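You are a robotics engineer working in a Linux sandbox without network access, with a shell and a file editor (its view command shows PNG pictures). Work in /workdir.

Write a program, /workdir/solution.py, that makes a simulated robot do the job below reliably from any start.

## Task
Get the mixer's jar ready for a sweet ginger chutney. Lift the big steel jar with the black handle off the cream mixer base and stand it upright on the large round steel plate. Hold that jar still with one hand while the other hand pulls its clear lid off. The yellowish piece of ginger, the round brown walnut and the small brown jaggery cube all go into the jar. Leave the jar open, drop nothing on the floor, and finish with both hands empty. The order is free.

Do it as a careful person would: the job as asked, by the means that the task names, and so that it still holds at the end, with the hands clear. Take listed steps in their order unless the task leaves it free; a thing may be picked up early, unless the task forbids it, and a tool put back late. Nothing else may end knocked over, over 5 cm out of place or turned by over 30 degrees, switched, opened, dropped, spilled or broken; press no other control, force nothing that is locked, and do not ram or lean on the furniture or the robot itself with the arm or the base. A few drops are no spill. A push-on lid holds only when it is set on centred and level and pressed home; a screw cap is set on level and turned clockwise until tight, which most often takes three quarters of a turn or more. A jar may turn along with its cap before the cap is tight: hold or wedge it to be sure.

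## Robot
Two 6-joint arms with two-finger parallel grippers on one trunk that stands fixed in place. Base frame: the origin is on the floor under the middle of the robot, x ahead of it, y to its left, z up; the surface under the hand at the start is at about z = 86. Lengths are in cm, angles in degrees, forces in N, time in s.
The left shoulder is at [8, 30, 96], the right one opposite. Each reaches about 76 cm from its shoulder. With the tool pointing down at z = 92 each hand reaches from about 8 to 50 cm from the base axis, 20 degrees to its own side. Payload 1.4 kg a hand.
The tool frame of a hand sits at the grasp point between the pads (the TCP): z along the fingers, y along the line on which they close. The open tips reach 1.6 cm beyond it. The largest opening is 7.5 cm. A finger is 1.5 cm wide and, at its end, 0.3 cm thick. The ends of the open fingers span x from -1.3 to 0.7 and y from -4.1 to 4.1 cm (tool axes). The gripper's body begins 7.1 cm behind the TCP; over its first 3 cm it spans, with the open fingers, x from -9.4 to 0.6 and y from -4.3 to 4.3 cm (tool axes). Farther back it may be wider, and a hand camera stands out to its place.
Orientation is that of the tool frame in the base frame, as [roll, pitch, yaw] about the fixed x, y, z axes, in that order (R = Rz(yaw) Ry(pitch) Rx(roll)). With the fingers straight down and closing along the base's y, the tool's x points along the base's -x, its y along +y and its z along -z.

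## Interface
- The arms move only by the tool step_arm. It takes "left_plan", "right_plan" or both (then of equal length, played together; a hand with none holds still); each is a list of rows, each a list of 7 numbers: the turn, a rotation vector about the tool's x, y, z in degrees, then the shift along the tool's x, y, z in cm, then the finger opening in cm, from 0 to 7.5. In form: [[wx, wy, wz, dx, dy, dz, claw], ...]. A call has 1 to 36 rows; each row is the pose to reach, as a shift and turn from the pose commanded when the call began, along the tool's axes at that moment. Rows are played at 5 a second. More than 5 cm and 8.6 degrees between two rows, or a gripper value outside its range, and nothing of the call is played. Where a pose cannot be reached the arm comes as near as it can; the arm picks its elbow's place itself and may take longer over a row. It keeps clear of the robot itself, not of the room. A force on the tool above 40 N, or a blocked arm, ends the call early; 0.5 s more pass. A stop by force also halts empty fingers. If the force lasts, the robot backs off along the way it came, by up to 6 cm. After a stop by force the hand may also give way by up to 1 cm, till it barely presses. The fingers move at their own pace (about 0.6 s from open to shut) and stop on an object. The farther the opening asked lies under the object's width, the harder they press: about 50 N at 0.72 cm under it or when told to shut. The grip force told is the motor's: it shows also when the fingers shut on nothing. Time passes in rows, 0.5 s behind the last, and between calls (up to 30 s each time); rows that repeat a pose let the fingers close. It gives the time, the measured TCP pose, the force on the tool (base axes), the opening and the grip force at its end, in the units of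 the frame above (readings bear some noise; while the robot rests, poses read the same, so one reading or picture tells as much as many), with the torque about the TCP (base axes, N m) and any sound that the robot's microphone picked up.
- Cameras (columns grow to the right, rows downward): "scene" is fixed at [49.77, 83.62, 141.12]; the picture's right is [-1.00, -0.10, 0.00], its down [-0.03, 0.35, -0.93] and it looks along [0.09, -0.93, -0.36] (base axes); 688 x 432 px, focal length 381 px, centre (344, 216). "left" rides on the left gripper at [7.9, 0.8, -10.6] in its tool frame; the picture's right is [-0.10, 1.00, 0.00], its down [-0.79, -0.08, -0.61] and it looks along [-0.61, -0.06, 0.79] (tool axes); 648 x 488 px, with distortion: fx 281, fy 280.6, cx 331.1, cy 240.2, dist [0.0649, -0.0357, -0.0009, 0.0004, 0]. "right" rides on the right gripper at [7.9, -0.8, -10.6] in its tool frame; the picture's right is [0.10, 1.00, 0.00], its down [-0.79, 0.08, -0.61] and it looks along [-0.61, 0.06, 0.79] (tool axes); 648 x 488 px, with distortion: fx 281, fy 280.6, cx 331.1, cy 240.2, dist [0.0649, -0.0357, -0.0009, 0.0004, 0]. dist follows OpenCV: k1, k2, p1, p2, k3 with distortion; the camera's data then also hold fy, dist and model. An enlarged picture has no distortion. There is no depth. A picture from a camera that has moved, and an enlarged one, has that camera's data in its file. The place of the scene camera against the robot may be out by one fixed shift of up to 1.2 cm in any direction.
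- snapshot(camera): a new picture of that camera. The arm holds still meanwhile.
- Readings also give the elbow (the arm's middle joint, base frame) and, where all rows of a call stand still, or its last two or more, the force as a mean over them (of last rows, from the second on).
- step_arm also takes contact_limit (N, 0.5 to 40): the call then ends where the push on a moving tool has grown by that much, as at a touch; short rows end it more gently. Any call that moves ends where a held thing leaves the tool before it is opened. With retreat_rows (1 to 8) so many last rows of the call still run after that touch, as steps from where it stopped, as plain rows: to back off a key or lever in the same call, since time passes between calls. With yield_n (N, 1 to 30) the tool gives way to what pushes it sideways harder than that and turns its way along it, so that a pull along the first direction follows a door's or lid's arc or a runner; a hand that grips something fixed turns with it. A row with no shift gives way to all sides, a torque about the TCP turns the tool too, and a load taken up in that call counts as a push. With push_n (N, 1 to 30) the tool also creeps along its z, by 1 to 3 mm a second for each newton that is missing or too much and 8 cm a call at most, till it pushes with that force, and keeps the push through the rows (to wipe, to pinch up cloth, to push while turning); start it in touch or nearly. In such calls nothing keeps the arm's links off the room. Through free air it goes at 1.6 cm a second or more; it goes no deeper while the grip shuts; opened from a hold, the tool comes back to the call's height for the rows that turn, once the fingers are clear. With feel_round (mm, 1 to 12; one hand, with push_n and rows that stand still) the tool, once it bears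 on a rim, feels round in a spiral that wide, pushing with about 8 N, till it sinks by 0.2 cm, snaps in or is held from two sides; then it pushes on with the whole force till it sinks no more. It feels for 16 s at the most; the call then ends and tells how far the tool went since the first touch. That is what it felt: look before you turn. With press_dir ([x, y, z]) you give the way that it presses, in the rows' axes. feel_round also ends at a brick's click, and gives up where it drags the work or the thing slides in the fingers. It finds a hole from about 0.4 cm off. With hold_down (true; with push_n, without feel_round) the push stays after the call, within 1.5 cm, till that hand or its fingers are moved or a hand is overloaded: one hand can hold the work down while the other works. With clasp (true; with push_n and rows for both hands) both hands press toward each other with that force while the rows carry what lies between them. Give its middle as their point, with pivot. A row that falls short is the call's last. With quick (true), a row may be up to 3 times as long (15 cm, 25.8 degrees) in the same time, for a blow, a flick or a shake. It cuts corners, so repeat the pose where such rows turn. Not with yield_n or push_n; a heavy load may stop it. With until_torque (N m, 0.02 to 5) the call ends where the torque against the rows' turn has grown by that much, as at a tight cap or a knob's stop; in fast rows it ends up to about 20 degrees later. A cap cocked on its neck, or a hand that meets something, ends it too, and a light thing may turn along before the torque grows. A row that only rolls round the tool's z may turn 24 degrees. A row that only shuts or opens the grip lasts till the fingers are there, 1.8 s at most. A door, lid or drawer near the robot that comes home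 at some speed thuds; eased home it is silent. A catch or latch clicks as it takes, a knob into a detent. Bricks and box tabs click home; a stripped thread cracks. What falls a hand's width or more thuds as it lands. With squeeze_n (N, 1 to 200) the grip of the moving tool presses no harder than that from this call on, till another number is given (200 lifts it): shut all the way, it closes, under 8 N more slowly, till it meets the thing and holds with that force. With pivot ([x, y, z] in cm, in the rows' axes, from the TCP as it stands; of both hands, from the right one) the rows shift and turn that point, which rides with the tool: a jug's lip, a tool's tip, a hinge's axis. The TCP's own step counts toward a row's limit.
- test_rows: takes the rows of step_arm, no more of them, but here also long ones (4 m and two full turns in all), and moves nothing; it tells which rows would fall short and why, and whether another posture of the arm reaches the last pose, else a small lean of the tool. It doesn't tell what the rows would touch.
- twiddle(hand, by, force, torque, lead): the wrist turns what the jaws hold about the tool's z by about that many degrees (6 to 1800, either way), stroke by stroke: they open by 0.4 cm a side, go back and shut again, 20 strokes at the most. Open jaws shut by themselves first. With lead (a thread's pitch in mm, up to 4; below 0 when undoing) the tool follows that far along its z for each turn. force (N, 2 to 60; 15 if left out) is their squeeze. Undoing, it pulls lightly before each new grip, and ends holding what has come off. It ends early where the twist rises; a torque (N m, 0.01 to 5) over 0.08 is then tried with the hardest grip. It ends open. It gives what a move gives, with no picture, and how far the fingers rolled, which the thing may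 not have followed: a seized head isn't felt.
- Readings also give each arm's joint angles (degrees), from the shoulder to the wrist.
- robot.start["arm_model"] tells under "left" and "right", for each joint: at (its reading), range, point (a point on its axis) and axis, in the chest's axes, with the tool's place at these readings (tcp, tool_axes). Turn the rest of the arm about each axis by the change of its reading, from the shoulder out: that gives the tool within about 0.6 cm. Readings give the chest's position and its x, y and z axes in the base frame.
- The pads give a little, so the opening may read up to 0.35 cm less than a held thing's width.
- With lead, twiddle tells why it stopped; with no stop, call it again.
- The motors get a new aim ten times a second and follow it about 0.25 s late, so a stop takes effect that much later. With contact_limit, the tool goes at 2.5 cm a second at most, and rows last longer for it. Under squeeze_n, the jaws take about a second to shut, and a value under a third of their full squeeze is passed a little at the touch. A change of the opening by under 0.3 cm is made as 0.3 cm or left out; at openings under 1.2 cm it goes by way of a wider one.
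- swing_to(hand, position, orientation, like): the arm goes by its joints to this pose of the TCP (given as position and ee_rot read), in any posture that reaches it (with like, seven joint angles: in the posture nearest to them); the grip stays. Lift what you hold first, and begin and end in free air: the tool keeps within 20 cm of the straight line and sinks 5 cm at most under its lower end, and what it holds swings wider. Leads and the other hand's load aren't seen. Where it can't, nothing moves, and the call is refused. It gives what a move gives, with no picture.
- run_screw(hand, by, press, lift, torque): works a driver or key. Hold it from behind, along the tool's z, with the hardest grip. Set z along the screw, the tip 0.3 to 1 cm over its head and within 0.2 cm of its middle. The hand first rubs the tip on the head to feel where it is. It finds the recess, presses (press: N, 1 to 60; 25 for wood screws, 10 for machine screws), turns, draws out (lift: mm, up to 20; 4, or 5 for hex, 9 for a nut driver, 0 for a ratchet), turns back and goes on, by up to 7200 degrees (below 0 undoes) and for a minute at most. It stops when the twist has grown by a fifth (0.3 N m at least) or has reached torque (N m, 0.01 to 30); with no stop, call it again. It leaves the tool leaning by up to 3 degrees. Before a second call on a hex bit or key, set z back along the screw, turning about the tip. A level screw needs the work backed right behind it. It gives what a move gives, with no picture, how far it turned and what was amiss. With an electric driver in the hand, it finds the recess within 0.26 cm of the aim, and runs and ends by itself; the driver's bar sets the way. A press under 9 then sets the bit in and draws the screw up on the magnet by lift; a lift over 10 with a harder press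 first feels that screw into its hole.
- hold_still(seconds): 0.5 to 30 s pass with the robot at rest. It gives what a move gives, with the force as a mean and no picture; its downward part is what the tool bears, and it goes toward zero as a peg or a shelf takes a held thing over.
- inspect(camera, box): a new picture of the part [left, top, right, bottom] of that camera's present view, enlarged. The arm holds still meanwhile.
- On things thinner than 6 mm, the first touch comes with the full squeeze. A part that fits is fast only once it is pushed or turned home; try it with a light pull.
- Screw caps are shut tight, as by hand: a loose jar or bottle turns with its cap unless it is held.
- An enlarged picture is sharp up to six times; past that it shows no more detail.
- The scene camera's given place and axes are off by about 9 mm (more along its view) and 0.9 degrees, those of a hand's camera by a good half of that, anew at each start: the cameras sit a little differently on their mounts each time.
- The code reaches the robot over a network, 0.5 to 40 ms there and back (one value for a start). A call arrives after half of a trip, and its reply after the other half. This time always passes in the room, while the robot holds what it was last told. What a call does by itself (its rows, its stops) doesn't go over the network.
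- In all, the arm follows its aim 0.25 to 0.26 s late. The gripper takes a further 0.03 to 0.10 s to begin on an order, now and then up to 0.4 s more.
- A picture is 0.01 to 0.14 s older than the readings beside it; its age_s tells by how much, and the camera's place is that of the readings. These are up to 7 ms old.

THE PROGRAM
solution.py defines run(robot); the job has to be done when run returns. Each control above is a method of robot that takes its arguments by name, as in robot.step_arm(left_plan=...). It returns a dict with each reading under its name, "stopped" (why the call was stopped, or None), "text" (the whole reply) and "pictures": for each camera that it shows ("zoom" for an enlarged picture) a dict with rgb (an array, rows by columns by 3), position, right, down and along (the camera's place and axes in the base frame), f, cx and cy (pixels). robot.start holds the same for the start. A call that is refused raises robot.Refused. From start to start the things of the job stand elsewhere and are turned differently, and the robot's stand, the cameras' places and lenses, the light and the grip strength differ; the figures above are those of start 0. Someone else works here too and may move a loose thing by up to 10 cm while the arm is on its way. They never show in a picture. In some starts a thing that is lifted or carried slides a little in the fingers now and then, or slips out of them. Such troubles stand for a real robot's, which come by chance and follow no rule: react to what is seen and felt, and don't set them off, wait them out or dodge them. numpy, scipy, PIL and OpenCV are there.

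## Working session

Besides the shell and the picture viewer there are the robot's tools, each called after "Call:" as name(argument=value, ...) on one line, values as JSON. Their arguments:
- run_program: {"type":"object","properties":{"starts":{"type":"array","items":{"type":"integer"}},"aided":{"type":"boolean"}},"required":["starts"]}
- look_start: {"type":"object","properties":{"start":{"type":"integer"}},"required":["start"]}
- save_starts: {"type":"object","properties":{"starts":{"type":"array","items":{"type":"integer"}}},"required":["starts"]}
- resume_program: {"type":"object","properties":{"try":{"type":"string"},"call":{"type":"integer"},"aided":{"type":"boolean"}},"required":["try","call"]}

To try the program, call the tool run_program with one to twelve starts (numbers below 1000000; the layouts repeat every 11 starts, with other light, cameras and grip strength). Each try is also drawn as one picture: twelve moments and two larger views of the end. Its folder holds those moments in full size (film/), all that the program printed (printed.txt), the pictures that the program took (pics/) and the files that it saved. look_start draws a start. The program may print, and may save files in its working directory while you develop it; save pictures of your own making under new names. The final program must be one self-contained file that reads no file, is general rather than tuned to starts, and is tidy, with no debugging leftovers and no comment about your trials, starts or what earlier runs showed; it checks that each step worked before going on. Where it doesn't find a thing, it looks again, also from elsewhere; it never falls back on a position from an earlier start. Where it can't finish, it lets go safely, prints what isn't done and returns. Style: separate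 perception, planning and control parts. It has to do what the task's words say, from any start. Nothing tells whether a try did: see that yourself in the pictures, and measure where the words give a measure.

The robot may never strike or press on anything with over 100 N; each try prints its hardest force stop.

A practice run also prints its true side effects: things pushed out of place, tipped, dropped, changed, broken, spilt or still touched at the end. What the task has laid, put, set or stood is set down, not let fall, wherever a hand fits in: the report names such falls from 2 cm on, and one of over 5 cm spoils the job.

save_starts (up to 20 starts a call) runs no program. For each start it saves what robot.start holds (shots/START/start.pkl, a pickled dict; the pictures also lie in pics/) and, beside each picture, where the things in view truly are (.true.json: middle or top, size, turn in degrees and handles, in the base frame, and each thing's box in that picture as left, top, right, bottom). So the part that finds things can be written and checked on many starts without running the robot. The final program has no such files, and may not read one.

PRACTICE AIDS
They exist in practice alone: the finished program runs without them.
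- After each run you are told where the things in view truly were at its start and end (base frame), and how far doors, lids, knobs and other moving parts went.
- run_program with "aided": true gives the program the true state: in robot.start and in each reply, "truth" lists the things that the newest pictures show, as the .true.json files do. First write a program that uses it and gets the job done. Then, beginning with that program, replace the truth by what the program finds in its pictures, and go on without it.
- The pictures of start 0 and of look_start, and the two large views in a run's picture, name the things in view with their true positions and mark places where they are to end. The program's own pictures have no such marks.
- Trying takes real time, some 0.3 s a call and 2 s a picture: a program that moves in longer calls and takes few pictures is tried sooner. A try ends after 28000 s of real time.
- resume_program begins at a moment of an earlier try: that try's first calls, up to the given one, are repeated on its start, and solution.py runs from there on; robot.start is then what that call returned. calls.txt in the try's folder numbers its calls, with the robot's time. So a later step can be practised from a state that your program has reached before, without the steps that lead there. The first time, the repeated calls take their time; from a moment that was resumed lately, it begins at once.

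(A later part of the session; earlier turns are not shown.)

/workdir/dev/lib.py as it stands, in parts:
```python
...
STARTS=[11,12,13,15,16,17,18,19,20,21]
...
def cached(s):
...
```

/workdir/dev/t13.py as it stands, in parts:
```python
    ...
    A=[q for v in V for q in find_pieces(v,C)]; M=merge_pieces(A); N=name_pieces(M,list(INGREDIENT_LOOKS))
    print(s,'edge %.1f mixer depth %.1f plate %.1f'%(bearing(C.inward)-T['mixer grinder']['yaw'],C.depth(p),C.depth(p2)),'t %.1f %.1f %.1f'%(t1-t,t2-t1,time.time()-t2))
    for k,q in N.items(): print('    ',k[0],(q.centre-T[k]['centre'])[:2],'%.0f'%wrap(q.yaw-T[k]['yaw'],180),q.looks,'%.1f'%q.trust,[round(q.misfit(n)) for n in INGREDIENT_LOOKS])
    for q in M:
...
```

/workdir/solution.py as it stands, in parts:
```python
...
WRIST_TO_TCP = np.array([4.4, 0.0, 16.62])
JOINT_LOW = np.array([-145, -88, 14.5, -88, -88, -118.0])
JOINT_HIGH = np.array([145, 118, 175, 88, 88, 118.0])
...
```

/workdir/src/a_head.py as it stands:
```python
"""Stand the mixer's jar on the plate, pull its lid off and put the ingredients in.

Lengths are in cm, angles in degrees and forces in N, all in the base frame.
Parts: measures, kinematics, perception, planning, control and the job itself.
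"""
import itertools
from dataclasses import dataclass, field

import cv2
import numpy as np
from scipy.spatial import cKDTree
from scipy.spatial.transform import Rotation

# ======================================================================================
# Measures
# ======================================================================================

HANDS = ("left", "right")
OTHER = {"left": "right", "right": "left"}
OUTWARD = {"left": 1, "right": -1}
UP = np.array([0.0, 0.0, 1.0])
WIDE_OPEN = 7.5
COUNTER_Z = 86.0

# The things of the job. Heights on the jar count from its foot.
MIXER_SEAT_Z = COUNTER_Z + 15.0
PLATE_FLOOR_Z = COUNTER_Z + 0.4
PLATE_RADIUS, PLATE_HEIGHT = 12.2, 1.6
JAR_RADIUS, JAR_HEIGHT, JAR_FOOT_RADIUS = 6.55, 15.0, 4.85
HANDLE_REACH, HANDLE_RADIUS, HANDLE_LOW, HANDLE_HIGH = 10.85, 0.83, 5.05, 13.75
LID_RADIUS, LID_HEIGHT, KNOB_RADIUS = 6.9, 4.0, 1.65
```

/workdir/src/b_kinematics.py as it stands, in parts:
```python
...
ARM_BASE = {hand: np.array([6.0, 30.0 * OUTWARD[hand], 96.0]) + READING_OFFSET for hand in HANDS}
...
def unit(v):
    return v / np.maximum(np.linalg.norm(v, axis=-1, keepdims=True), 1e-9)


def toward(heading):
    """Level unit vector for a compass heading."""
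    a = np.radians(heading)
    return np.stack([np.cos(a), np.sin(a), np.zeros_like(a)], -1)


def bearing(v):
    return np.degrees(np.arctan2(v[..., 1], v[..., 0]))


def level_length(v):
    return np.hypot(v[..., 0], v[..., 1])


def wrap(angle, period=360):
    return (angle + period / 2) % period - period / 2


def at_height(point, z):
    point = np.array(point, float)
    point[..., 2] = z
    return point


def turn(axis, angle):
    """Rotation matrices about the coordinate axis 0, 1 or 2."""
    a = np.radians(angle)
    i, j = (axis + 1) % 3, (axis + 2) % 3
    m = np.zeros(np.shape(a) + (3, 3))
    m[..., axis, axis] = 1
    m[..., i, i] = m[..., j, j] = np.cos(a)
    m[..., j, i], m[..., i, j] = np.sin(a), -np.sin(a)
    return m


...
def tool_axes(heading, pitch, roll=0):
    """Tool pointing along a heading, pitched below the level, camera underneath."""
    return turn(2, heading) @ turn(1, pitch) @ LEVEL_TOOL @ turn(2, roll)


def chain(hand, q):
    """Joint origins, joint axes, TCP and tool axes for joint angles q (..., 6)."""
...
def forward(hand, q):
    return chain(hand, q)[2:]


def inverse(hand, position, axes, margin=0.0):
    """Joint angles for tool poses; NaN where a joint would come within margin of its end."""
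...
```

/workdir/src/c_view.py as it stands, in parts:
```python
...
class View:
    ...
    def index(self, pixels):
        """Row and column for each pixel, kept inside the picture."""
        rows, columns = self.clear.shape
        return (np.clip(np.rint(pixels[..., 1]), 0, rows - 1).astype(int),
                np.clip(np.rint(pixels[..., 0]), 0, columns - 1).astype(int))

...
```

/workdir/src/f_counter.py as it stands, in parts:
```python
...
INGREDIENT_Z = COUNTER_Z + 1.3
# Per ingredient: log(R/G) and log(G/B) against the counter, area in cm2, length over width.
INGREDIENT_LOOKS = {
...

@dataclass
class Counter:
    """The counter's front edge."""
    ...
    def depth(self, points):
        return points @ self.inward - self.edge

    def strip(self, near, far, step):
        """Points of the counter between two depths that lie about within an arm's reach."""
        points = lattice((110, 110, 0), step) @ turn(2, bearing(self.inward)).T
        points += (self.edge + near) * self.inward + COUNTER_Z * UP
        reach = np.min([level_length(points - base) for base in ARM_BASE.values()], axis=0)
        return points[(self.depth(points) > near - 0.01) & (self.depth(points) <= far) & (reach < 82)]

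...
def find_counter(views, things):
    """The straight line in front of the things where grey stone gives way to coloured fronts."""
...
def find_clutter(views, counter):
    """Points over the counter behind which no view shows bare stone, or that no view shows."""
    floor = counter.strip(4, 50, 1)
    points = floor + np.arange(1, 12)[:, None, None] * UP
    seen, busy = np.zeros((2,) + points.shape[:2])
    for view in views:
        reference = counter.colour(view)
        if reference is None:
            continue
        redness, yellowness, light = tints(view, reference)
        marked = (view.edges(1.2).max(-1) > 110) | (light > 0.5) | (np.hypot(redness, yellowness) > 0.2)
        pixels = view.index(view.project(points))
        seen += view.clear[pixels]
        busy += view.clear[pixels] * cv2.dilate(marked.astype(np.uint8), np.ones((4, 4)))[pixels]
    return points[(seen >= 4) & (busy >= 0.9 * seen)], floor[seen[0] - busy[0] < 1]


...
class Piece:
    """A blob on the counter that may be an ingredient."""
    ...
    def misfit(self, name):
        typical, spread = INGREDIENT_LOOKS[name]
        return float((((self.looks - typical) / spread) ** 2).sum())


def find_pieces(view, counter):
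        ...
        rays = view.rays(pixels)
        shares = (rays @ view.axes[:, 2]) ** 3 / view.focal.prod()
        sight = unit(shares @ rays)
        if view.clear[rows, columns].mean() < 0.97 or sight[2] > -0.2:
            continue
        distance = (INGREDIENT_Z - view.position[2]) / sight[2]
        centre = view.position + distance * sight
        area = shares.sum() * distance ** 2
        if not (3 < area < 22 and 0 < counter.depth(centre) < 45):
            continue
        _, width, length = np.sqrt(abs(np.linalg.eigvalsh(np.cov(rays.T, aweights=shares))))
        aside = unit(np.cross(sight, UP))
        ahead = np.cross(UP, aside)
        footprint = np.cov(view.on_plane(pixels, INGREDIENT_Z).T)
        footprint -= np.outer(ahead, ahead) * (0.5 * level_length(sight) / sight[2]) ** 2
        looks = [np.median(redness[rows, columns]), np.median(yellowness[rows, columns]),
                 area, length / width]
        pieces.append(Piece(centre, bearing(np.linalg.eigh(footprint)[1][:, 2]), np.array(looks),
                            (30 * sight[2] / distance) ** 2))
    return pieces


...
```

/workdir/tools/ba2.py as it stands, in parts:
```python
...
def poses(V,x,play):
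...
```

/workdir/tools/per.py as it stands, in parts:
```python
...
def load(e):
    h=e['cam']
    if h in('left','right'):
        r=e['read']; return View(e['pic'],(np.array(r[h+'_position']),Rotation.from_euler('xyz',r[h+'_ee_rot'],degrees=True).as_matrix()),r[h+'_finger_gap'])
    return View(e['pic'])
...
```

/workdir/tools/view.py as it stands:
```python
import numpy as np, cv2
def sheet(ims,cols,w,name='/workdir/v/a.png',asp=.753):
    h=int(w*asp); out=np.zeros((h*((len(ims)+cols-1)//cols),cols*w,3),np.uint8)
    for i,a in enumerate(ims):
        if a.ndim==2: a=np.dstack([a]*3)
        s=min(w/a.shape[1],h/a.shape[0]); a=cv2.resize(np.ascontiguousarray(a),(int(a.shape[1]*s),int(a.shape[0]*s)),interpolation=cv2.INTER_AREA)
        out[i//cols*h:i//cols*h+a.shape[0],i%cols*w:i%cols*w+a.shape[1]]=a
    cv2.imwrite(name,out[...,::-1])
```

View /workdir/v/a.png

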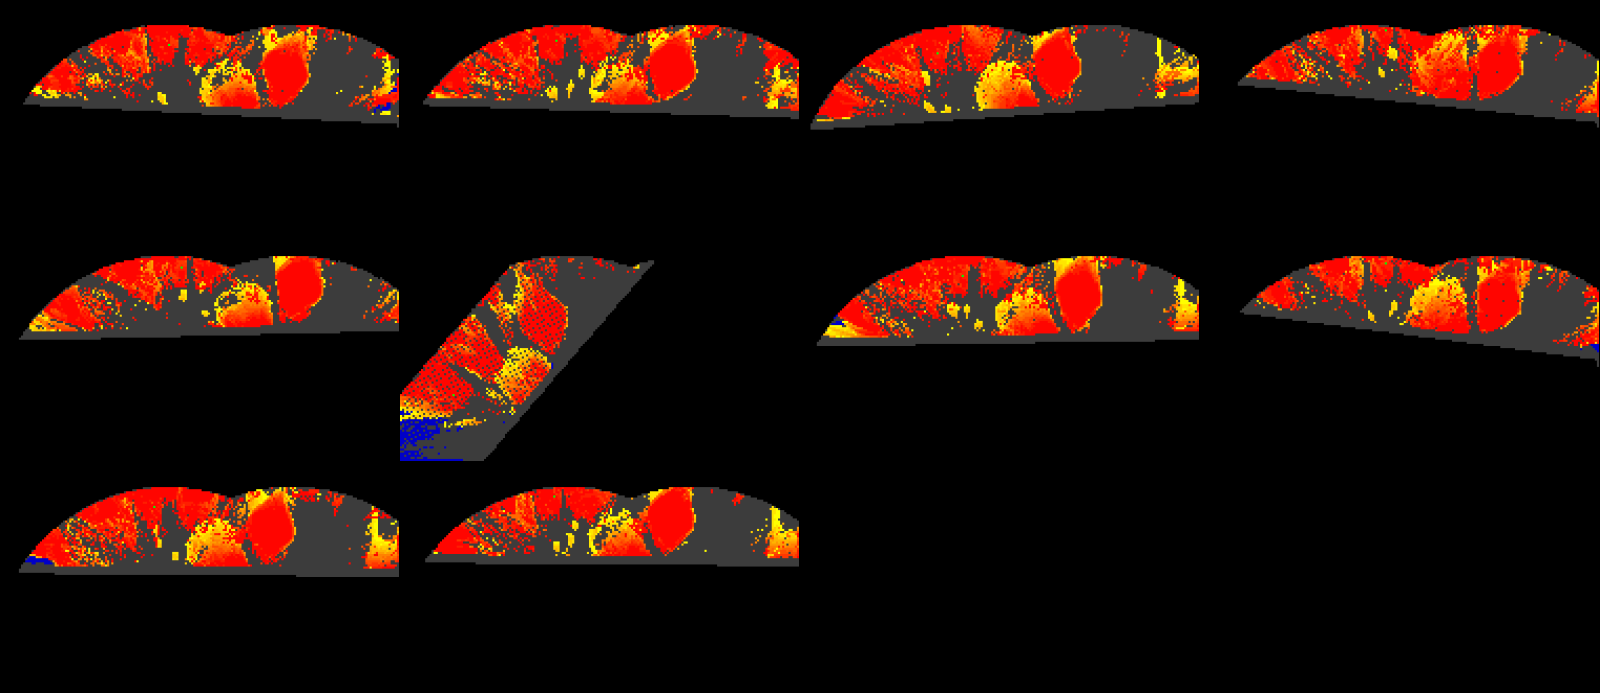

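```bash
cd /workdir && python - <<'E'
s=open('src/f_counter.py').read()
s=s.replace("(light > 0.5) |","(abs(light - 0.1) > 0.4) |")
s=s.replace("    return points[(seen >= 4) & (busy >= 0.9 * seen)], floor[seen[0] - busy[0] < 1]","""    standing = np.logical_and.accumulate((seen >= 3) & (busy >= 0.85 * seen))
    return points[standing & standing[1]], floor[seen[0] - busy[0] < 1]""")
s=s.replace("""                 area, length / width]""","""                 np.median(light[rows, columns]), area, length / width]""")
s=s.replace("0 < counter.depth(centre) < 45):","0 < counter.depth(centre) and arm_distance(centre) < 82):")
s=s.replace("""        reach = np.min([level_length(points - base) for base in ARM_BASE.values()], axis=0)
        return points[(self.depth(points) > near - 0.01) & (self.depth(points) <= far) & (reach < 82)]""","""        depth = self.depth(points)
        return points[(depth > near - 0.01) & (depth < far + 0.01) & (arm_distance(points) < 82)]""")
a=s.index("# Per ingredient"); b=s.index("@dataclass\nclass Counter")
s=s[:a]+'''# Typical value and spread of: the three tints, the area in cm2 and length over width.
INGREDIENT_LOOKS = {
    "ginger": ([0.07, 0.19, 0.7, 7.0, 2.0], [0.025, 0.035, 0.15, 2.0, 0.6]),
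    "walnut": ([0.12, 0.18, 0.6, 8.0, 1.15], [0.025, 0.035, 0.15, 1.2, 0.13]),
    "jaggery cube": ([0.24, 0.27, 0.5, 6.2, 1.2], [0.035, 0.045, 0.17, 1.2, 0.15]),
}


'''+s[b:]
open('src/f_counter.py','w').write(s)
s=open('src/b_kinematics.py').read()
s=s.replace('''def turn(axis''','''def arm_distance(points):
    """Level distance to the nearer arm's base."""
    return np.min([level_length(points - base) for base in ARM_BASE.values()], axis=0)


def turn(axis''')
open('src/b_kinematics.py','w').write(s)
s=open('dev/t13.py').read()
s=s.replace("    print(s,'edge","    0 and print(s,'edge").replace("    for k,q in N.items(): print(","    for k,q in N.items(): S[k].append(q.looks); (q.misfit(k)>5 or level_length(q.centre-T[k]['centre'])>2) and print(s,").replace("ims=[]","ims=[];S={k:[] for k in INGREDIENT_LOOKS}")+"for k in S: print(k,len(S[k]),np.mean(S[k],0),np.std(S[k],0))\n"
open('dev/t13.py','w').write(s)
E
cd dev && python -W ignore t13.py
```

```text
     ? [84. 19.] d 37 [0.11 0.19 0.27 5.61 1.28] 0.2 [12, 10, 19]
     ? [81. 25.] d 34 [0.08 0.16 0.24 4.41 1.23] 0.1 [14, 18, 31]
     ? [86. 33.] d 43 [0.12 0.18 0.23 5.88 1.64] 0.1 [14, 24, 28]
     ? [86. 37.] d 43 [0.13 0.18 0.17 6.91 1.51] 0.1 [19, 17, 23]
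17      g [-0.85  1.77] -21 [0.09 0.25 0.88 9.64 2.74] 0.9 [8, 160, 137]
17      w [-0.49  1.3 ] -86 [0.15 0.22 0.72 9.23 1.09] 1.8 [15, 5, 16]
     ? [63. 33.] d 17 [ 0.12  0.22  0.51 10.88  3.23] 0.1 [15, 264, 211]
     ? [82. 13.] d 31 [0.11 0.17 0.35 5.91 1.53] 0.1 [10, 15, 24]
     ? [87. 26.] d 41 [ 0.12  0.18  0.19 10.79  1.13] 0.1 [22, 13, 34]
     ? [85. 28.] d 34 [0.1  0.19 0.23 6.37 1.47] 0.2 [12, 14, 25]
ginger 10 [0.07 0.2  0.8  7.03 2.02] [0.01 0.02 0.09 1.5  0.43]
walnut 10 [0.12 0.18 0.64 7.87 1.16] [0.01 0.02 0.06 0.68 0.08]
jaggery cube 10 [0.24 0.27 0.45 6.09 1.22] [0.02 0.02 0.06 0.45 0.09]
```

View /workdir/v/a.png

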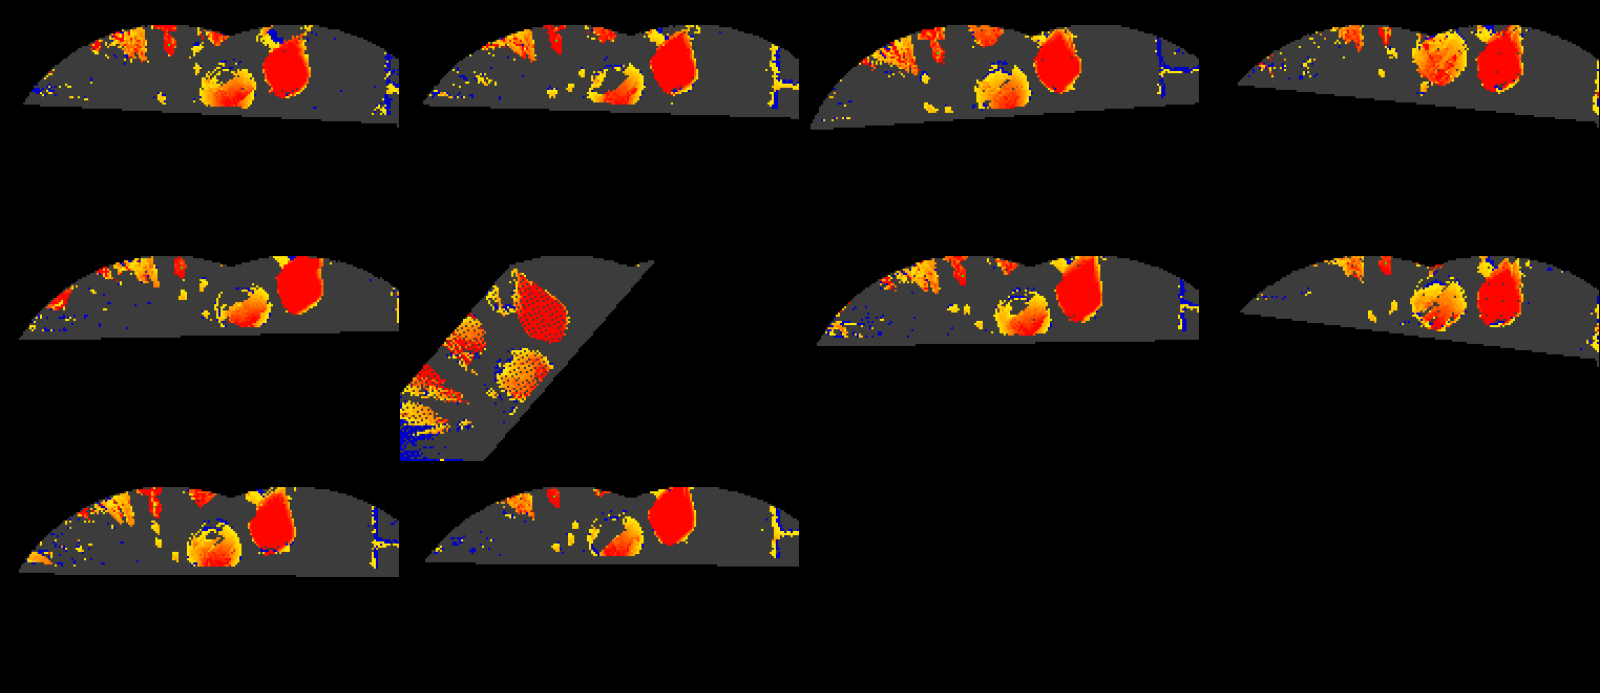

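```bash
cd /workdir && sed -i 's/\[0.07, 0.19, 0.7, 7.0, 2.0\], \[0.025, 0.035, 0.15, 2.0, 0.6\]/[0.07, 0.20, 0.8, 7.5, 2.0], [0.025, 0.035, 0.14, 2.0, 0.6]/; s/\[0.12, 0.18, 0.6, 8.0, 1.15\], \[0.025, 0.035, 0.15, 1.2, 0.13\]/[0.12, 0.18, 0.65, 8.0, 1.15], [0.025, 0.035, 0.11, 1.2, 0.13]/; s/0.27, 0.5, 6.2, 1.2\], \[0.035, 0.045, 0.17/0.27, 0.45, 6.2, 1.2], [0.035, 0.045, 0.12/' src/f_counter.py
cat > src/g_space.py <<'E'

# ======================================================================================
# Planning: free space
#
# Every obstacle is an upright ring: x, y, inner radius, outer radius, bottom, top.
# ======================================================================================

CAMERA_SEAT = np.array([7.9, 0.0, -10.6])
CAMERA_TILT = 37.6  # the camera looks this much above the fingers' direction


class Setback(Exception):
    """A step can't be planned or didn't work out."""


def ring(foot, inner, outer, low, high):
    return [foot[0], foot[1], inner, outer, foot[2] + low, foot[2] + high]


def lid_rings(foot, knob=True):
    rings = [ring(foot, 0, LID_RADIUS, 0, 1.2)]
    return rings + [ring(foot, 0, 4, 0, 2.1), ring(foot, 0, KNOB_RADIUS, 0, LID_HEIGHT)] * knob


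def handle_rings(jar):
    out = toward(jar.yaw)
    rings = [ring(jar.foot + HANDLE_REACH * out, 0, HANDLE_RADIUS, HANDLE_LOW, HANDLE_HIGH + 0.5)]
    return rings + [ring(jar.foot + reach * out, 0, HANDLE_RADIUS, height - 0.8, height + 0.8)
                    for reach in (7.4, 8.6, 9.8) for height in (HANDLE_LOW, HANDLE_HIGH)]


def piece_balls(name, piece):
    """Balls (x, y, z, radius) that enclose an ingredient."""
    spread, radius = ((-1.9, 0, 1.9), 1.5) if name == "ginger" else ((0,), 1.8)
    return np.array([[*(piece.centre + shift * toward(piece.yaw)), radius] for shift in spread])


def disc_balls(foot, radius, height):
    """Small balls around the rim of a level disc."""
    rim = foot + (radius - 0.5) * toward(np.arange(0, 360, 20.0)) + (height + 0.5) * UP
    return np.column_stack([rim, np.full(len(rim), 0.5)])


def in_tool_frame(balls, tcp, tool):
    return np.column_stack([(balls[:, :3] - tcp) @ tool, balls[:, 3]])


def gripper_balls(gap):
    """Balls that stand for the fingers, the gripper's body, its camera and the wrist."""
    balls = []
    for z in np.arange(1.6, -7.5, -1):
        back = max(-9.4, -1.3 - 1.14 * (1.6 - z))
        thickness = np.interp(z, [-5, -0.5, 1.6], [2.8, 0.7, 0.3])
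        balls += [(x, side * (gap / 2 + y), z, 0) for x in (0.6, (0.6 + back) / 2, back)
                  for y in (0, thickness) for side in (1, -1)]
    balls += [(x, y, z, 2.4) for x in (-1.6, -4.4, -7.2) for y in (-2.1, 2.1) for z in (-9.4, -12)]
    balls += [(*CAMERA_SEAT + [0.6, 0, -0.8], 2.2), (5.5, 0, -11.5, 1.2), (2.5, 0, -11.5, 1.2)]
    return np.array(balls + [(*-WRIST_TO_TCP, 4.0)])


def arm_balls(hand, q, on_tool):
    """Centres (..., n, 3) and radii of the balls on the tool and of those along the arm."""
    origins, _, tcp, tool = chain(hand, q)
    shares = np.linspace(0, 1, 5)[:, None]
    links = [origins[..., j, None, :] * (1 - shares) + origins[..., j + 1, None, :] * shares
             for j in (1, 2, 3)]
    centres = tcp[..., None, :] + on_tool[:, :3] @ np.swapaxes(tool, -1, -2)
    return np.concatenate([centres] + links, -2), np.r_[on_tool[:, 3], np.repeat([4.5, 4.5, 3.8], 5)]


@dataclass
class Scene:
    """What is known about the counter and the things on it."""
    counter: Counter
    mixer: np.ndarray
    plate: np.ndarray
    jar: Jar
    lid: np.ndarray = None  # its foot, once it lies on the counter
    pieces: dict = field(default_factory=dict)
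    clutter: np.ndarray = field(default_factory=lambda: np.zeros((0, 3)))
    doubtful: np.ndarray = field(default_factory=lambda: np.zeros((0, 3)))

    def rings(self, skip):
        """Obstacles for the known things, without the parts named in skip."""
        foot = self.jar.foot
        parts = {
            "mixer": [ring(self.mixer, 0, 12.3, 0, 9), ring(self.mixer, 0, 10.5, 0, 12),
                      ring(self.mixer, 0, 8.5, 0, 15), ring(self.mixer, 0, 5.8, 0, 16.4)],
            "plate": [ring(self.plate, 11.4, 12.5, 0, PLATE_HEIGHT)],
            "jar": [ring(foot, 0, 5.5, 0, 4), ring(foot, 5.9, 6.3, 4, 10),
                    ring(foot, 6.2, JAR_RADIUS, 10, JAR_HEIGHT)],
            "handle": handle_rings(self.jar) if self.jar.yaw is not None else [ring(foot, 0, 12, 4, 15)]}
        if self.jar.lidded or self.lid is not None:
            parts["lid"] = lid_rings(foot + JAR_HEIGHT * UP if self.jar.lidded else self.lid,
                                     "knob" not in skip)
        for name, piece in self.pieces.items():
            parts[name] = [ring(ball, 0, ball[3], -1.3, 1.3) for ball in piece_balls(name, piece)]
        return np.array([row for name, rows in parts.items() if name not in skip for row in rows])


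class Space:
    """The room that one arm has, with what it carries, while the other arm stands still."""

    def __init__(self, scene, hand, gap, other=None, skip=(), carried=np.zeros((0, 4))):
        self.hand, self.counter = hand, scene.counter
        self.laden = len(carried) > 0
        self.on_tool = np.vstack([carried, gripper_balls(gap)])
        self.rings = scene.rings(skip)
        self.clutter = cKDTree(scene.clutter) if len(scene.clutter) and "clutter" not in skip else None
        self.other = None
        if other is not None:
            self.other = arm_balls(OTHER[hand], other, gripper_balls(WIDE_OPEN))
        # Fingers and what they carry may come down to the counter; the rest has to stay off it.
        self.may_touch = np.r_[np.ones(len(carried)), gripper_balls(gap)[:, 3] == 0, np.zeros(15)]

    def clearance(self, q):
        """Distance to the nearest obstacle for each row of joint angles; far below 0 for NaN."""
        q = np.asarray(q)
        result = np.full(q.shape[:-1], -99.0)
        valid = np.isfinite(q).all(-1)
        if valid.any():
            batches = np.array_split(q[valid], valid.sum() // 300 + 1)
            result[valid] = np.concatenate([self._clearance(batch) for batch in batches])
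        return result

    def _clearance(self, q):
        centres, radii = arm_balls(self.hand, q, self.on_tool)
        z = centres[..., 2]
        room = z - COUNTER_Z + 2.5 * self.may_touch
        for x, y, inner, outer, low, high in self.rings:
            radius = level_length(centres - [x, y, 0])
            across, along = np.maximum(inner - radius, radius - outer), np.maximum(low - z, z - high)
            room = np.minimum(room, np.hypot(across.clip(0), along.clip(0)) + np.maximum(across, along).clip(None, 0))
        if self.clutter:
            room = np.minimum(room, self.clutter.query(centres, distance_upper_bound=9)[0])
        if self.other:
            for radius in np.unique(self.other[1]):
                balls = cKDTree(self.other[0][self.other[1] == radius])
                room = np.minimum(room, balls.query(centres, distance_upper_bound=16)[0] - radius - 1)
        return (room - radii).min(-1)

    def passable(self, path, margins=2.5):
        free = (self.clearance(path) >= margins).all()
        return free and (not self.laden or self.counter.depth(forward(self.hand, path)[0]).min() > 1)

    def route(self, start, goal, margin=2.5):
        """A short path in joint space that keeps off the obstacles as far as its ends allow."""
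        ends = np.array([start, goal])
        end_room = self.clearance(ends) - 0.3
        tcp, tool = forward(self.hand, ends)
        shifts = [rise * UP - back * unit(at_height(tcp - ARM_BASE[self.hand], 0))
                  for rise, back in ((4, 0), (10, 2), (18, 6), (2, 8), (8, 16))]
        chance = np.random.default_rng(0)
        scatter = chance.uniform(0, 1, (120, 1)) * (goal - start) + start
        scatter += chance.normal([0, -15, 5, 0, 0, 0], [12, 15, 18, 18, 15, 8], (120, 6))
        nodes = np.vstack([ends] + [inverse(self.hand, tcp + shift, tool, 2) for shift in shifts]
                          + [np.clip(scatter, JOINT_LOW + 6, JOINT_HIGH - 6)])
        nodes = nodes[np.r_[True, True, self.clearance(nodes[2:]) > margin]]
        weights = np.array([1, 1, 0.8, 0.45, 0.3, 0.2])  # cm of travel per degree, roughly
        lengths = np.linalg.norm((nodes[:, None] - nodes) * weights, axis=-1) + 3
        checked = {}
        while len(checked) < 400:
            _, previous = dijkstra(lengths, indices=0, return_predecessors=True)
            order = [1]
            while order[0] > 0:
                order.insert(0, previous[order[0]])
            if order[0] < 0:
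                break
            legs = list(zip(order, order[1:]))
            for a, b in legs:
                if (a, b) not in checked:
                    leg = checked[a, b] = np.linspace(nodes[a], nodes[b], int(lengths[a, b] / 1.2))
                    away = np.linalg.norm((leg[:, None] - ends) * weights, axis=-1)
                    if not self.passable(leg, np.minimum(margin, (end_room + 0.06 * away).min(1))):
                        lengths[a, b] = lengths[b, a] = np.inf
                        break
            else:
                return np.vstack([checked[leg] for leg in legs])
        raise Setback(f"the {self.hand} arm has no free way")


def straight(hand, start, end, count=12):
    """Joint path (NaN where out of reach) on which the tool goes straight between two poses."""
    shares = np.linspace(0, 1, count)[:, None]
    twist = Rotation.from_matrix(end[1] @ start[1].T).as_rotvec()
    return inverse(hand, start[0] + shares * (end[0] - start[0]),
                   Rotation.from_rotvec(shares * twist).as_matrix() @ start[1])

E
sed -i 's/^from scipy.spatial import cKDTree/from scipy.sparse.csgraph import dijkstra\nfrom scipy.spatial import cKDTree/; s/import dataclass, field/import dataclass, field, replace/' src/a_head.py
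cat > src/h_plan.py <<'E'

# ======================================================================================
# Planning: where to look, grip and let go
# ======================================================================================

HANDLE_OPENING, KNOB_OPENING = 5.0, 7.0
HANDLE_GRIP_HEIGHT = 8.1
KNOB_ROOT = 2.3  # height on the lid at which the fingertips meet its dome
MOST_OFF_CENTRE = 3.4  # how far from the plate's middle the jar may be stood, for reach


@dataclass
class Move:
    """A working pose of one hand, with the joint path on which it is approached."""
    hand: str
    approach: np.ndarray
    cost: float

    @property
    def joints(self):
        return self.approach[-1]

    @property
    def pose(self):
        return forward(self.hand, self.joints)


def combinations(*values):
    return [column.ravel().astype(float) for column in np.meshgrid(*values, indexing="ij")]


def cheapest(options):
    return min(filter(None, options), key=lambda option: option.cost, default=None)


def strain(q):
    """Cost of postures near the joints' ends; infinite where out of reach."""
    slack = np.minimum(q - JOINT_LOW, JOINT_HIGH - q)
    return np.nan_to_num((((16 - slack).clip(0) / 8) ** 2).sum(-1), nan=np.inf)


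def tip_depth(pitch):
    """How far the fingertips reach below the TCP."""
    return 1.6 * np.sin(np.radians(pitch)) + 0.6 * np.cos(np.radians(pitch))


def best_move(space, tcp, tool, cost, standoffs, least_room, good_room=2.0):
    """The cheapest of the poses that can be approached in a straight line from a standoff."""
    q = inverse(space.hand, tcp, tool, 5)
    cost = cost + strain(q)
    tcp, best = np.broadcast_to(tcp, q.shape[:-1] + (3,)), None
    order = np.argsort(cost)[:np.isfinite(cost).sum()]
    for batch in np.array_split(order, len(order) // 25 + 1):
        if best and cost[batch[0]] >= best.cost:
            break
        batch = batch[space.clearance(q[batch]) >= least_room]
        for rank, standoff in enumerate(standoffs if len(batch) else ()):
            line = np.linspace(1, 0, 9)[:, None] * np.broadcast_to(standoff, tcp.shape)[batch, None]
            paths = inverse(space.hand, tcp[batch, None] + line, tool[batch, None], 3)
            room = space.clearance(paths).min(1)
            total = np.where(room < least_room, np.inf, cost[batch] + 0.3 * rank + 2 * (good_room - room).clip(0) ** 2)
            if total.min() < (best.cost if best else np.inf):
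                best = Move(space.hand, paths[total.argmin()], total.min())
    return best


def plan_look(space, target, distance, elevation, aside=0):
    """A pose from which the camera sees the target past the fingers and past the other things."""
    radial = bearing(target - ARM_BASE[space.hand])
    swing, rise, reach, offset = combinations(
        np.arange(-45, 46, 15), elevation + np.array([-24, -16, -8, 0, 10, 20]),
        distance * np.array([0.8, 1, 1.25, 1.55, 1.9]), (20, 29))
    eyes = target - reach[:, None] * tool_axes(radial + swing, rise)[..., 2]
    tool = tool_axes(radial + swing, rise - offset + CAMERA_TILT)
    sight = eyes[:, None] + np.linspace(0, 1, 20)[:, None] * (target - eyes)[:, None]
    blocked = np.zeros(len(eyes), bool)
    for x, y, _, outer, _, high in space.rings:
        if high > COUNTER_Z + 3.5 and level_length(target - [x, y, 0]) > outer + 0.5 and outer > 2:
            blocked |= ((level_length(sight - [x, y, 0]) < outer + 1) & (sight[..., 2] < high + 1)).any(1)
    cost = (((swing - aside) / 25) ** 2 + ((rise - elevation) / 10) ** 2 + (np.log(reach / distance) / 0.2) ** 2
            + (offset > 25) + 30 * blocked)
    return best_move(space, eyes - tool @ CAMERA_SEAT, tool, cost, [np.zeros(3)], 3.0)


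def plan_handle_grip(scene, hand, least_angle, other=None):
    """A grip on the handle's bar. The nearer its angle is to 90, the less the jar can tip in it."""
    jar = scene.jar
    side, angle, pitch = combinations((1, -1), np.arange(least_angle, 101, 10), (12, 18, 24))
    tool = tool_axes(jar.yaw + 180 + side * angle, pitch)
    bar = jar.foot + HANDLE_REACH * toward(jar.yaw) + HANDLE_GRIP_HEIGHT * UP
    return best_move(Space(scene, hand, HANDLE_OPENING, other), bar + 0.8 * tool[..., 2], tool,
                     ((angle - 88) / 18) ** 2 + ((pitch - 19) / 8) ** 2, [-8 * tool[..., 2]], 0.3, 1.0)


def knob_poses(jar, heading, pitch):
    return jar.foot + (JAR_HEIGHT + KNOB_ROOT + tip_depth(pitch))[..., None] * UP, tool_axes(heading, pitch)


def knob_standoffs(heading):
    return [3 * UP - 6 * toward(heading), 1.5 * UP - 7 * toward(heading)]


def plan_knob_grip(scene, hand, other=None):
    """A grip on the lid's knob, steep enough if it can be for setting the lid down level."""
    swing, pitch = combinations(np.arange(-60, 61, 15), np.arange(0, 61, 5))
    heading = bearing(scene.jar.foot - ARM_BASE[hand]) + swing
    return best_move(Space(scene, hand, KNOB_OPENING, other, ["knob"]), *knob_poses(scene.jar, heading, pitch),
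                     (swing / 50) ** 2 + ((pitch - 38) / 18) ** 2, knob_standoffs(heading), 0.6, 1.0)


@dataclass
class Opening:
    hold: Move
    pull: Move

    @property
    def cost(self):
        return self.hold.cost + self.pull.cost


def plan_opening(scene):
    """One hand on the handle and the other on the knob, for the jar as it stands."""
    options = []
    for holder in HANDS:
        hold = plan_handle_grip(scene, holder, 50)
        pull = hold and plan_knob_grip(scene, OTHER[holder], hold.joints)
        options.append(pull and Opening(hold, pull))
    return cheapest(options)


def with_jar(scene, **changes):
    return replace(scene, jar=replace(scene.jar, **changes))


def carry_path(scene, grip, foot, swing, other=None):
    """Joint path that lifts the jar, turns it by swing and lowers it on foot; None if blocked."""
    start, (tcp, tool) = scene.jar.foot, grip.pose
    high = max(start[2] + 4, foot[2] + 5)
    feet = np.vstack([np.linspace(start, at_height(start, high), 5), at_height(np.linspace(start, foot, 25), high),
                      np.linspace(at_height(foot, high), foot, 15)])
    turns = turn(2, np.r_[np.zeros(5), np.linspace(0, swing, 25), np.full(15, swing)])
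    path = inverse(grip.hand, feet + turns @ (tcp - start), turns @ tool, 4)
    body = np.vstack([disc_balls(start, *circle) for circle in ((JAR_FOOT_RADIUS, 0), (6.1, 4), (6.4, 9), (LID_RADIUS, 15))])
    space = Space(scene, grip.hand, 2, other, ["jar", "handle", "lid"], in_tool_frame(body, tcp, tool))
    return path if np.isfinite(path).all() and space.passable(path[4:], 0.6) else None


@dataclass
class Transfer:
    grip: Move
    foot: np.ndarray
    swing: float
    cost: float


def plan_transfer(scene, grips):
    """Which of the grips takes the jar to where on the plate, so that it can be opened there."""
    inward = bearing(sum(ARM_BASE.values()) / 2 - scene.plate)
    shifts = [np.zeros(3)] + [share * MOST_OFF_CENTRE * toward(inward + angle)
                              for share, angle in ((0.5, -22), (0.5, 22), (1, -22), (1, 22), (1, 100), (1, -100))]
    swings, options = np.arange(-165, 181, 15.0), []
    for shift in shifts:
        foot = at_height(scene.plate + shift, PLATE_FLOOR_Z)
        openings = [plan_opening(with_jar(scene, foot=foot, yaw=scene.jar.yaw + swing, seated=False))
                    for swing in swings]
        direct = np.array([opening.cost if opening else 60 for opening in openings])
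        after_turning = (direct + 12 + abs(wrap(swings - swings[:, None])) / 45).min(1)
        cost = np.minimum(direct, after_turning) + (level_length(shift) / 2.2) ** 2 + (swings / 90) ** 2
        for grip in grips:
            tcp, tool = grip.pose
            ends = inverse(grip.hand, foot + turn(2, swings) @ (tcp - scene.jar.foot), turn(2, swings) @ tool, 5)
            options += [Transfer(grip, foot, swing, total) for swing, total
                        in zip(swings, cost + grip.cost + strain(ends)) if np.isfinite(total)]
    return next((option for option in sorted(options, key=lambda option: option.cost)
                 if carry_path(scene, option.grip, option.foot, option.swing) is not None), None)


def wanted_swing(scene, planner):
    """The turn of the jar about its axis after which the planner does best; None if none helps."""
    swings = np.arange(-180, 180, 15.0)
    plans = [planner(with_jar(scene, yaw=scene.jar.yaw + swing)) for swing in swings]
    cost = np.array([plan.cost if plan else 30 for plan in plans])
    cost = cost + 0.15 * (np.roll(cost, 1) + np.roll(cost, -1)) + abs(swings) / 60
    return swings[cost.argmin()] if any(plans) else None


@dataclass
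class Stroke:
    """A pose at which the hand takes hold, and the joint path along which it then works."""
    grip: Move
    path: np.ndarray
    amount: float
    cost: float


def plan_twist(scene, hand, swing, other):
    """A stroke that turns the standing jar by its knob, by as much of swing as the wrist allows."""
    gripping = Space(scene, hand, KNOB_OPENING, other, ["knob"])
    turning = Space(scene, hand, KNOB_OPENING, other, ["knob", "handle"])
    middle, pitch = combinations(np.arange(-60, 61, 10), np.arange(-5, 76, 10))
    for amount in swing / np.array([1, 2, 3, 4, 6]):
        heading = bearing(scene.jar.foot - ARM_BASE[hand]) + middle[:, None] + amount * np.linspace(-0.5, 0.5, 9)
        tcp, tool = knob_poses(scene.jar, heading, pitch[:, None])
        paths = inverse(hand, tcp, tool, 5)
        cost = np.where(turning.clearance(paths[:, ::4]).min(1) > 0.5, strain(paths).max(1), np.inf)
        grip = best_move(gripping, tcp[:, 0], tool[:, 0], cost + (middle / 60) ** 2 + ((pitch - 30) / 50) ** 2,
                         knob_standoffs(heading[:, 0]), 0.5, 1.0)
        if grip:
            knob, axes = grip.pose
            path = inverse(hand, knob, turn(2, np.linspace(0, amount, 40)) @ axes)
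            return Stroke(grip, path, amount, grip.cost + 3 * swing / amount)
    return None


def plan_lid_rest(scene, hand, pitch_held, other):
    """Where to put the held lid down: on bare counter, clear of the ways to the ingredients."""
    spots = scene.counter.strip(LID_RADIUS + 2, 26, 2)
    in_the_way = np.vstack([scene.clutter, scene.doubtful, disc_balls(scene.plate, 13, 0)[:, :3],
                            disc_balls(scene.mixer, 13, 0)[:, :3], [scene.plate, scene.mixer]])
    room = cKDTree(in_the_way[:, :2]).query(spots[:, :2])[0] - LID_RADIUS
    for piece in scene.pieces.values():
        base = min(ARM_BASE.values(), key=lambda base: level_length(piece.centre - base))
        length = max(8, level_length(piece.centre - base) - 45)
        lane = piece.centre + np.linspace(0, length, 12)[:, None] * toward(bearing(base - piece.centre))
        room = np.minimum(room, level_length(spots[:, None] - lane).min(1) - LID_RADIUS - 5)
    index, pitch = combinations(np.flatnonzero(room > 1), np.unique(np.maximum(pitch_held, (0, 36, 42))))
    spots, room = spots[index.astype(int)], room[index.astype(int)]
    heading = bearing(spots - ARM_BASE[hand])
    cost = (((pitch - pitch_held) / 15) ** 2 + ((5 - room).clip(0) / 2) ** 2 + level_length(spots - scene.jar.foot) / 25
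            + ((12 - scene.counter.depth(spots)).clip(0) / 3) ** 2)
    return best_move(Space(scene, hand, KNOB_OPENING, other), spots + (KNOB_ROOT + tip_depth(pitch))[:, None] * UP,
                     tool_axes(heading, pitch), cost, [9 * UP, 9 * UP - 3 * toward(heading)], 0.5, 1.2)


def plan_pick(scene, hand, name, other):
    """A grip across an ingredient, with the fingertips just over what it lies on."""
    piece = scene.pieces[name]
    swing, pitch = combinations(np.arange(-110, 111, 10), (38, 42, 46, 52, 60, 70, 80))
    heading = bearing(piece.centre - ARM_BASE[hand]) + swing
    cost = (swing / 70) ** 2 + ((pitch - 56) / 20) ** 2
    if name == "ginger":
        askew = abs(wrap(heading - piece.yaw, 180))
        cost += np.where(askew > 32, np.inf, (askew / 14) ** 2)
    floor = PLATE_FLOOR_Z if level_length(piece.centre - scene.plate) < PLATE_RADIUS else COUNTER_Z
    tcp = at_height(piece.centre, floor + 0.1) + tip_depth(pitch)[:, None] * UP
    return best_move(Space(scene, hand, WIDE_OPEN, other, [name]), tcp, tool_axes(heading, pitch), cost,
                     [8 * UP - 3 * toward(heading), 6 * UP - 6 * toward(heading)], 0.1, 1.5)


def plan_rake(scene, hand, name, other):
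    """A stroke of the shut fingers, laid flat on an ingredient, that draws it nearer."""
    piece = scene.pieces[name]
    space = Space(scene, hand, 0, other, [name])
    radial = bearing(piece.centre - ARM_BASE[hand])
    options = []
    for angle, length in itertools.product((0, 25, -25, 50, -50), (10, 6)):
        shift = -length * toward(radial + angle)
        track = piece.centre + np.linspace(0.3, 1, 6)[:, None] * shift
        room = (level_length(track[:, None, :2] - space.rings[:, :2]) - space.rings[:, 3]).min()
        if room < 2.5 or scene.counter.depth(track[-1]) < 6:
            continue
        swing, pitch, roll = combinations((-15, -4, 4, 15), (24, 28, 34), (90, -90))
        grip = best_move(space, at_height(piece.centre, COUNTER_Z + 2.2) + 1.2 * toward(radial + swing),
                         tool_axes(radial + swing, pitch, roll), (swing / 15) ** 2 + ((pitch - 32) / 8) ** 2,
                         [5 * UP - back * toward(radial) for back in (1, 2.5)], 0.5)
        if grip:
            tcp, tool = grip.pose
            path = straight(hand, (tcp, tool), (tcp + shift, tool))
            if space.passable(path, 0.5):
                options.append(Stroke(grip, path, length, grip.cost + (angle / 30) ** 2 - length / 3 + max(0, 6 - room)))
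    return cheapest(options)


def plan_release(scene, hand, carried, opening, other):
    """The deepest pose in the open jar's mouth at which the fingers can let a thing go."""
    foot = scene.jar.foot
    swing, pitch, ahead, height = combinations((-30, 0, 30), np.arange(5, 71, 5), np.arange(-3, 3.1), np.arange(9, 18.1))
    heading = bearing(foot - ARM_BASE[hand]) + swing
    tcp, tool = foot + ahead[:, None] * toward(heading) + height[:, None] * UP, tool_axes(heading, pitch)
    thing = tcp[:, None] + carried[:, :3] @ np.swapaxes(tool, 1, 2)
    outmost = (level_length(thing - foot) + carried[:, 3]).max(1)
    lift = (foot[2] + JAR_HEIGHT + 2 - (thing[..., 2] - carried[:, 3]).min(1)).clip(0.5)[:, None]
    cost = np.where(outmost > 5.5, np.inf, height + (swing / 40) ** 2 + (outmost - 4).clip(0) ** 2)
    return best_move(Space(scene, hand, opening, other, carried=carried), tcp, tool, cost,
                     [lift * UP, lift * (UP - 0.5 * toward(heading))], 0.8, 1.6)

E
cat > dev/t14.py <<'E'
from lib import *
def desc(m):
    if not m: return 'None'
    p,R=m.pose; return f'{m.hand[0]} {p} hd {bearing(R[:,2]):.0f} p {-np.degrees(np.arcsin(R[2,2])):.0f} q3 {m.joints[2]:.0f} c {m.cost:.1f}'
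def grips(sc): return [g for h in HANDS if (g:=plan_handle_grip(sc,h,70))]
for s in map(int,sys.argv[1:]) if sys.argv[1:] else STARTS:
    f=f'../data/sc{s}.pkl'
    if not os.path.exists(f):
        T,V,p,p2=cached(s); C=find_counter(V[:16],[p,p2]); cl,un=find_clutter(V,C); pickle.dump((T,p,p2,C,cl,un),open(f,'wb'))
    T,p,p2,C,cl,un=pickle.load(open(f,'rb'))
    P={k:Piece(T[k]['centre'],T[k]['yaw'],0,0) for k in INGREDIENT_LOOKS}
    def rm(X): return X[np.all([level_length(X-c)>r for c,r in [(p,17),(p2,15)]+[(q.centre,6) for q in P.values()]],0)&(C.depth(X)>(20 if s==17 else 0))]
    sc=Scene(C,at_height(p,86),p2,Jar(p,T['big mixer jar']['yaw']),None,P,rm(cl),rm(un)[:0]); t=time.time(); print('==',s)
    if not grips(sc):
        w=wanted_swing(sc,lambda s:cheapest(grips(s))); st=cheapest(plan_twist(sc,h,w,None) for h in HANDS); print(' twist',w,st.amount,desc(st.grip)); sc.jar.yaw+=w
    tr=plan_transfer(sc,grips(sc)); print(' carry',desc(tr.grip),tr.foot-p2,tr.swing,'t %.1f'%(time.time()-t)); sc=with_jar(sc,foot=tr.foot,yaw=sc.jar.yaw+tr.swing,seated=False)
    if not plan_opening(sc):
        w=wanted_swing(sc,plan_opening); st=cheapest(plan_twist(sc,h,w,None) for h in HANDS); print(' twist',w,st.amount,desc(st.grip)); sc.jar.yaw+=w
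    o=plan_opening(sc); print(' hold',desc(o.hold),'a %.0f'%wrap(bearing(o.hold.pose[1][:,2])-sc.jar.yaw-180),'| pull',desc(o.pull)); sc.jar.lidded=False
    m=plan_lid_rest(sc,o.pull.hand,-np.degrees(np.arcsin(o.pull.pose[1][2,2])),o.hold.joints); print(' lid',desc(m)); sc.lid=m and at_height(m.pose[0],86)
    for k in sorted(P,key=lambda k:arm_distance(P[k].centre)):
        m=plan_pick(sc,'left',k,None)
        if m:
            car=in_tool_frame(piece_balls(k,P[k]),*m.pose); del P[k]; r=plan_release(sc,'left',car,4.5,None); t1=time.time(); n=r and len(Space(sc,'left',3.5,carried=car).route(m.approach[0],r.approach[0])); print('  ',k[0],desc(m),'|',desc(r),n,'%.1f'%(time.time()-t1))
        else: st=plan_rake(sc,'left',k,None); print('  ',k[0],'rake',st and desc(st.grip),st and forward('left',st.path[-1])[0]); del P[k]
E
cd dev && python t14.py
```

```text
== 11Traceback (most recent call last):
  File "/workdir/dev/t14.py", line 15, in <module>
    w=wanted_swing(sc,lambda s:cheapest(grips(s))); st=cheapest(plan_twist(sc,h,w,None) for h in HANDS); print(' twist',w,st.amount,desc(st.grip)); sc.jar.yaw+=w
                                                       ~~~~~~~~^^^^^^^^^^^^^^^^^^^^^^^^^^^^^^^^^^^^^^^^
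  File "/workdir/src/h_plan.py", line 33, in cheapest
    return min(filter(None, options), key=lambda option: option.cost, default=None)
  File "/workdir/dev/t14.py", line 15, in <genexpr>
    w=wanted_swing(sc,lambda s:cheapest(grips(s))); st=cheapest(plan_twist(sc,h,w,None) for h in HANDS); print(' twist',w,st.amount,desc(st.grip)); sc.jar.yaw+=w
                                                                ~~~~~~~~~~^^^^^^^^^^^^^
  File "/workdir/src/h_plan.py", line 201, in plan_twist
    for amount in swing / np.array([1, 2, 3, 4, 6]):
                  ~~~~~~^~~~~~~~~~~~~~~~~~~~~~~~~~~
TypeError: unsupported operand type(s) for /: 'NoneType' and 'int'
```

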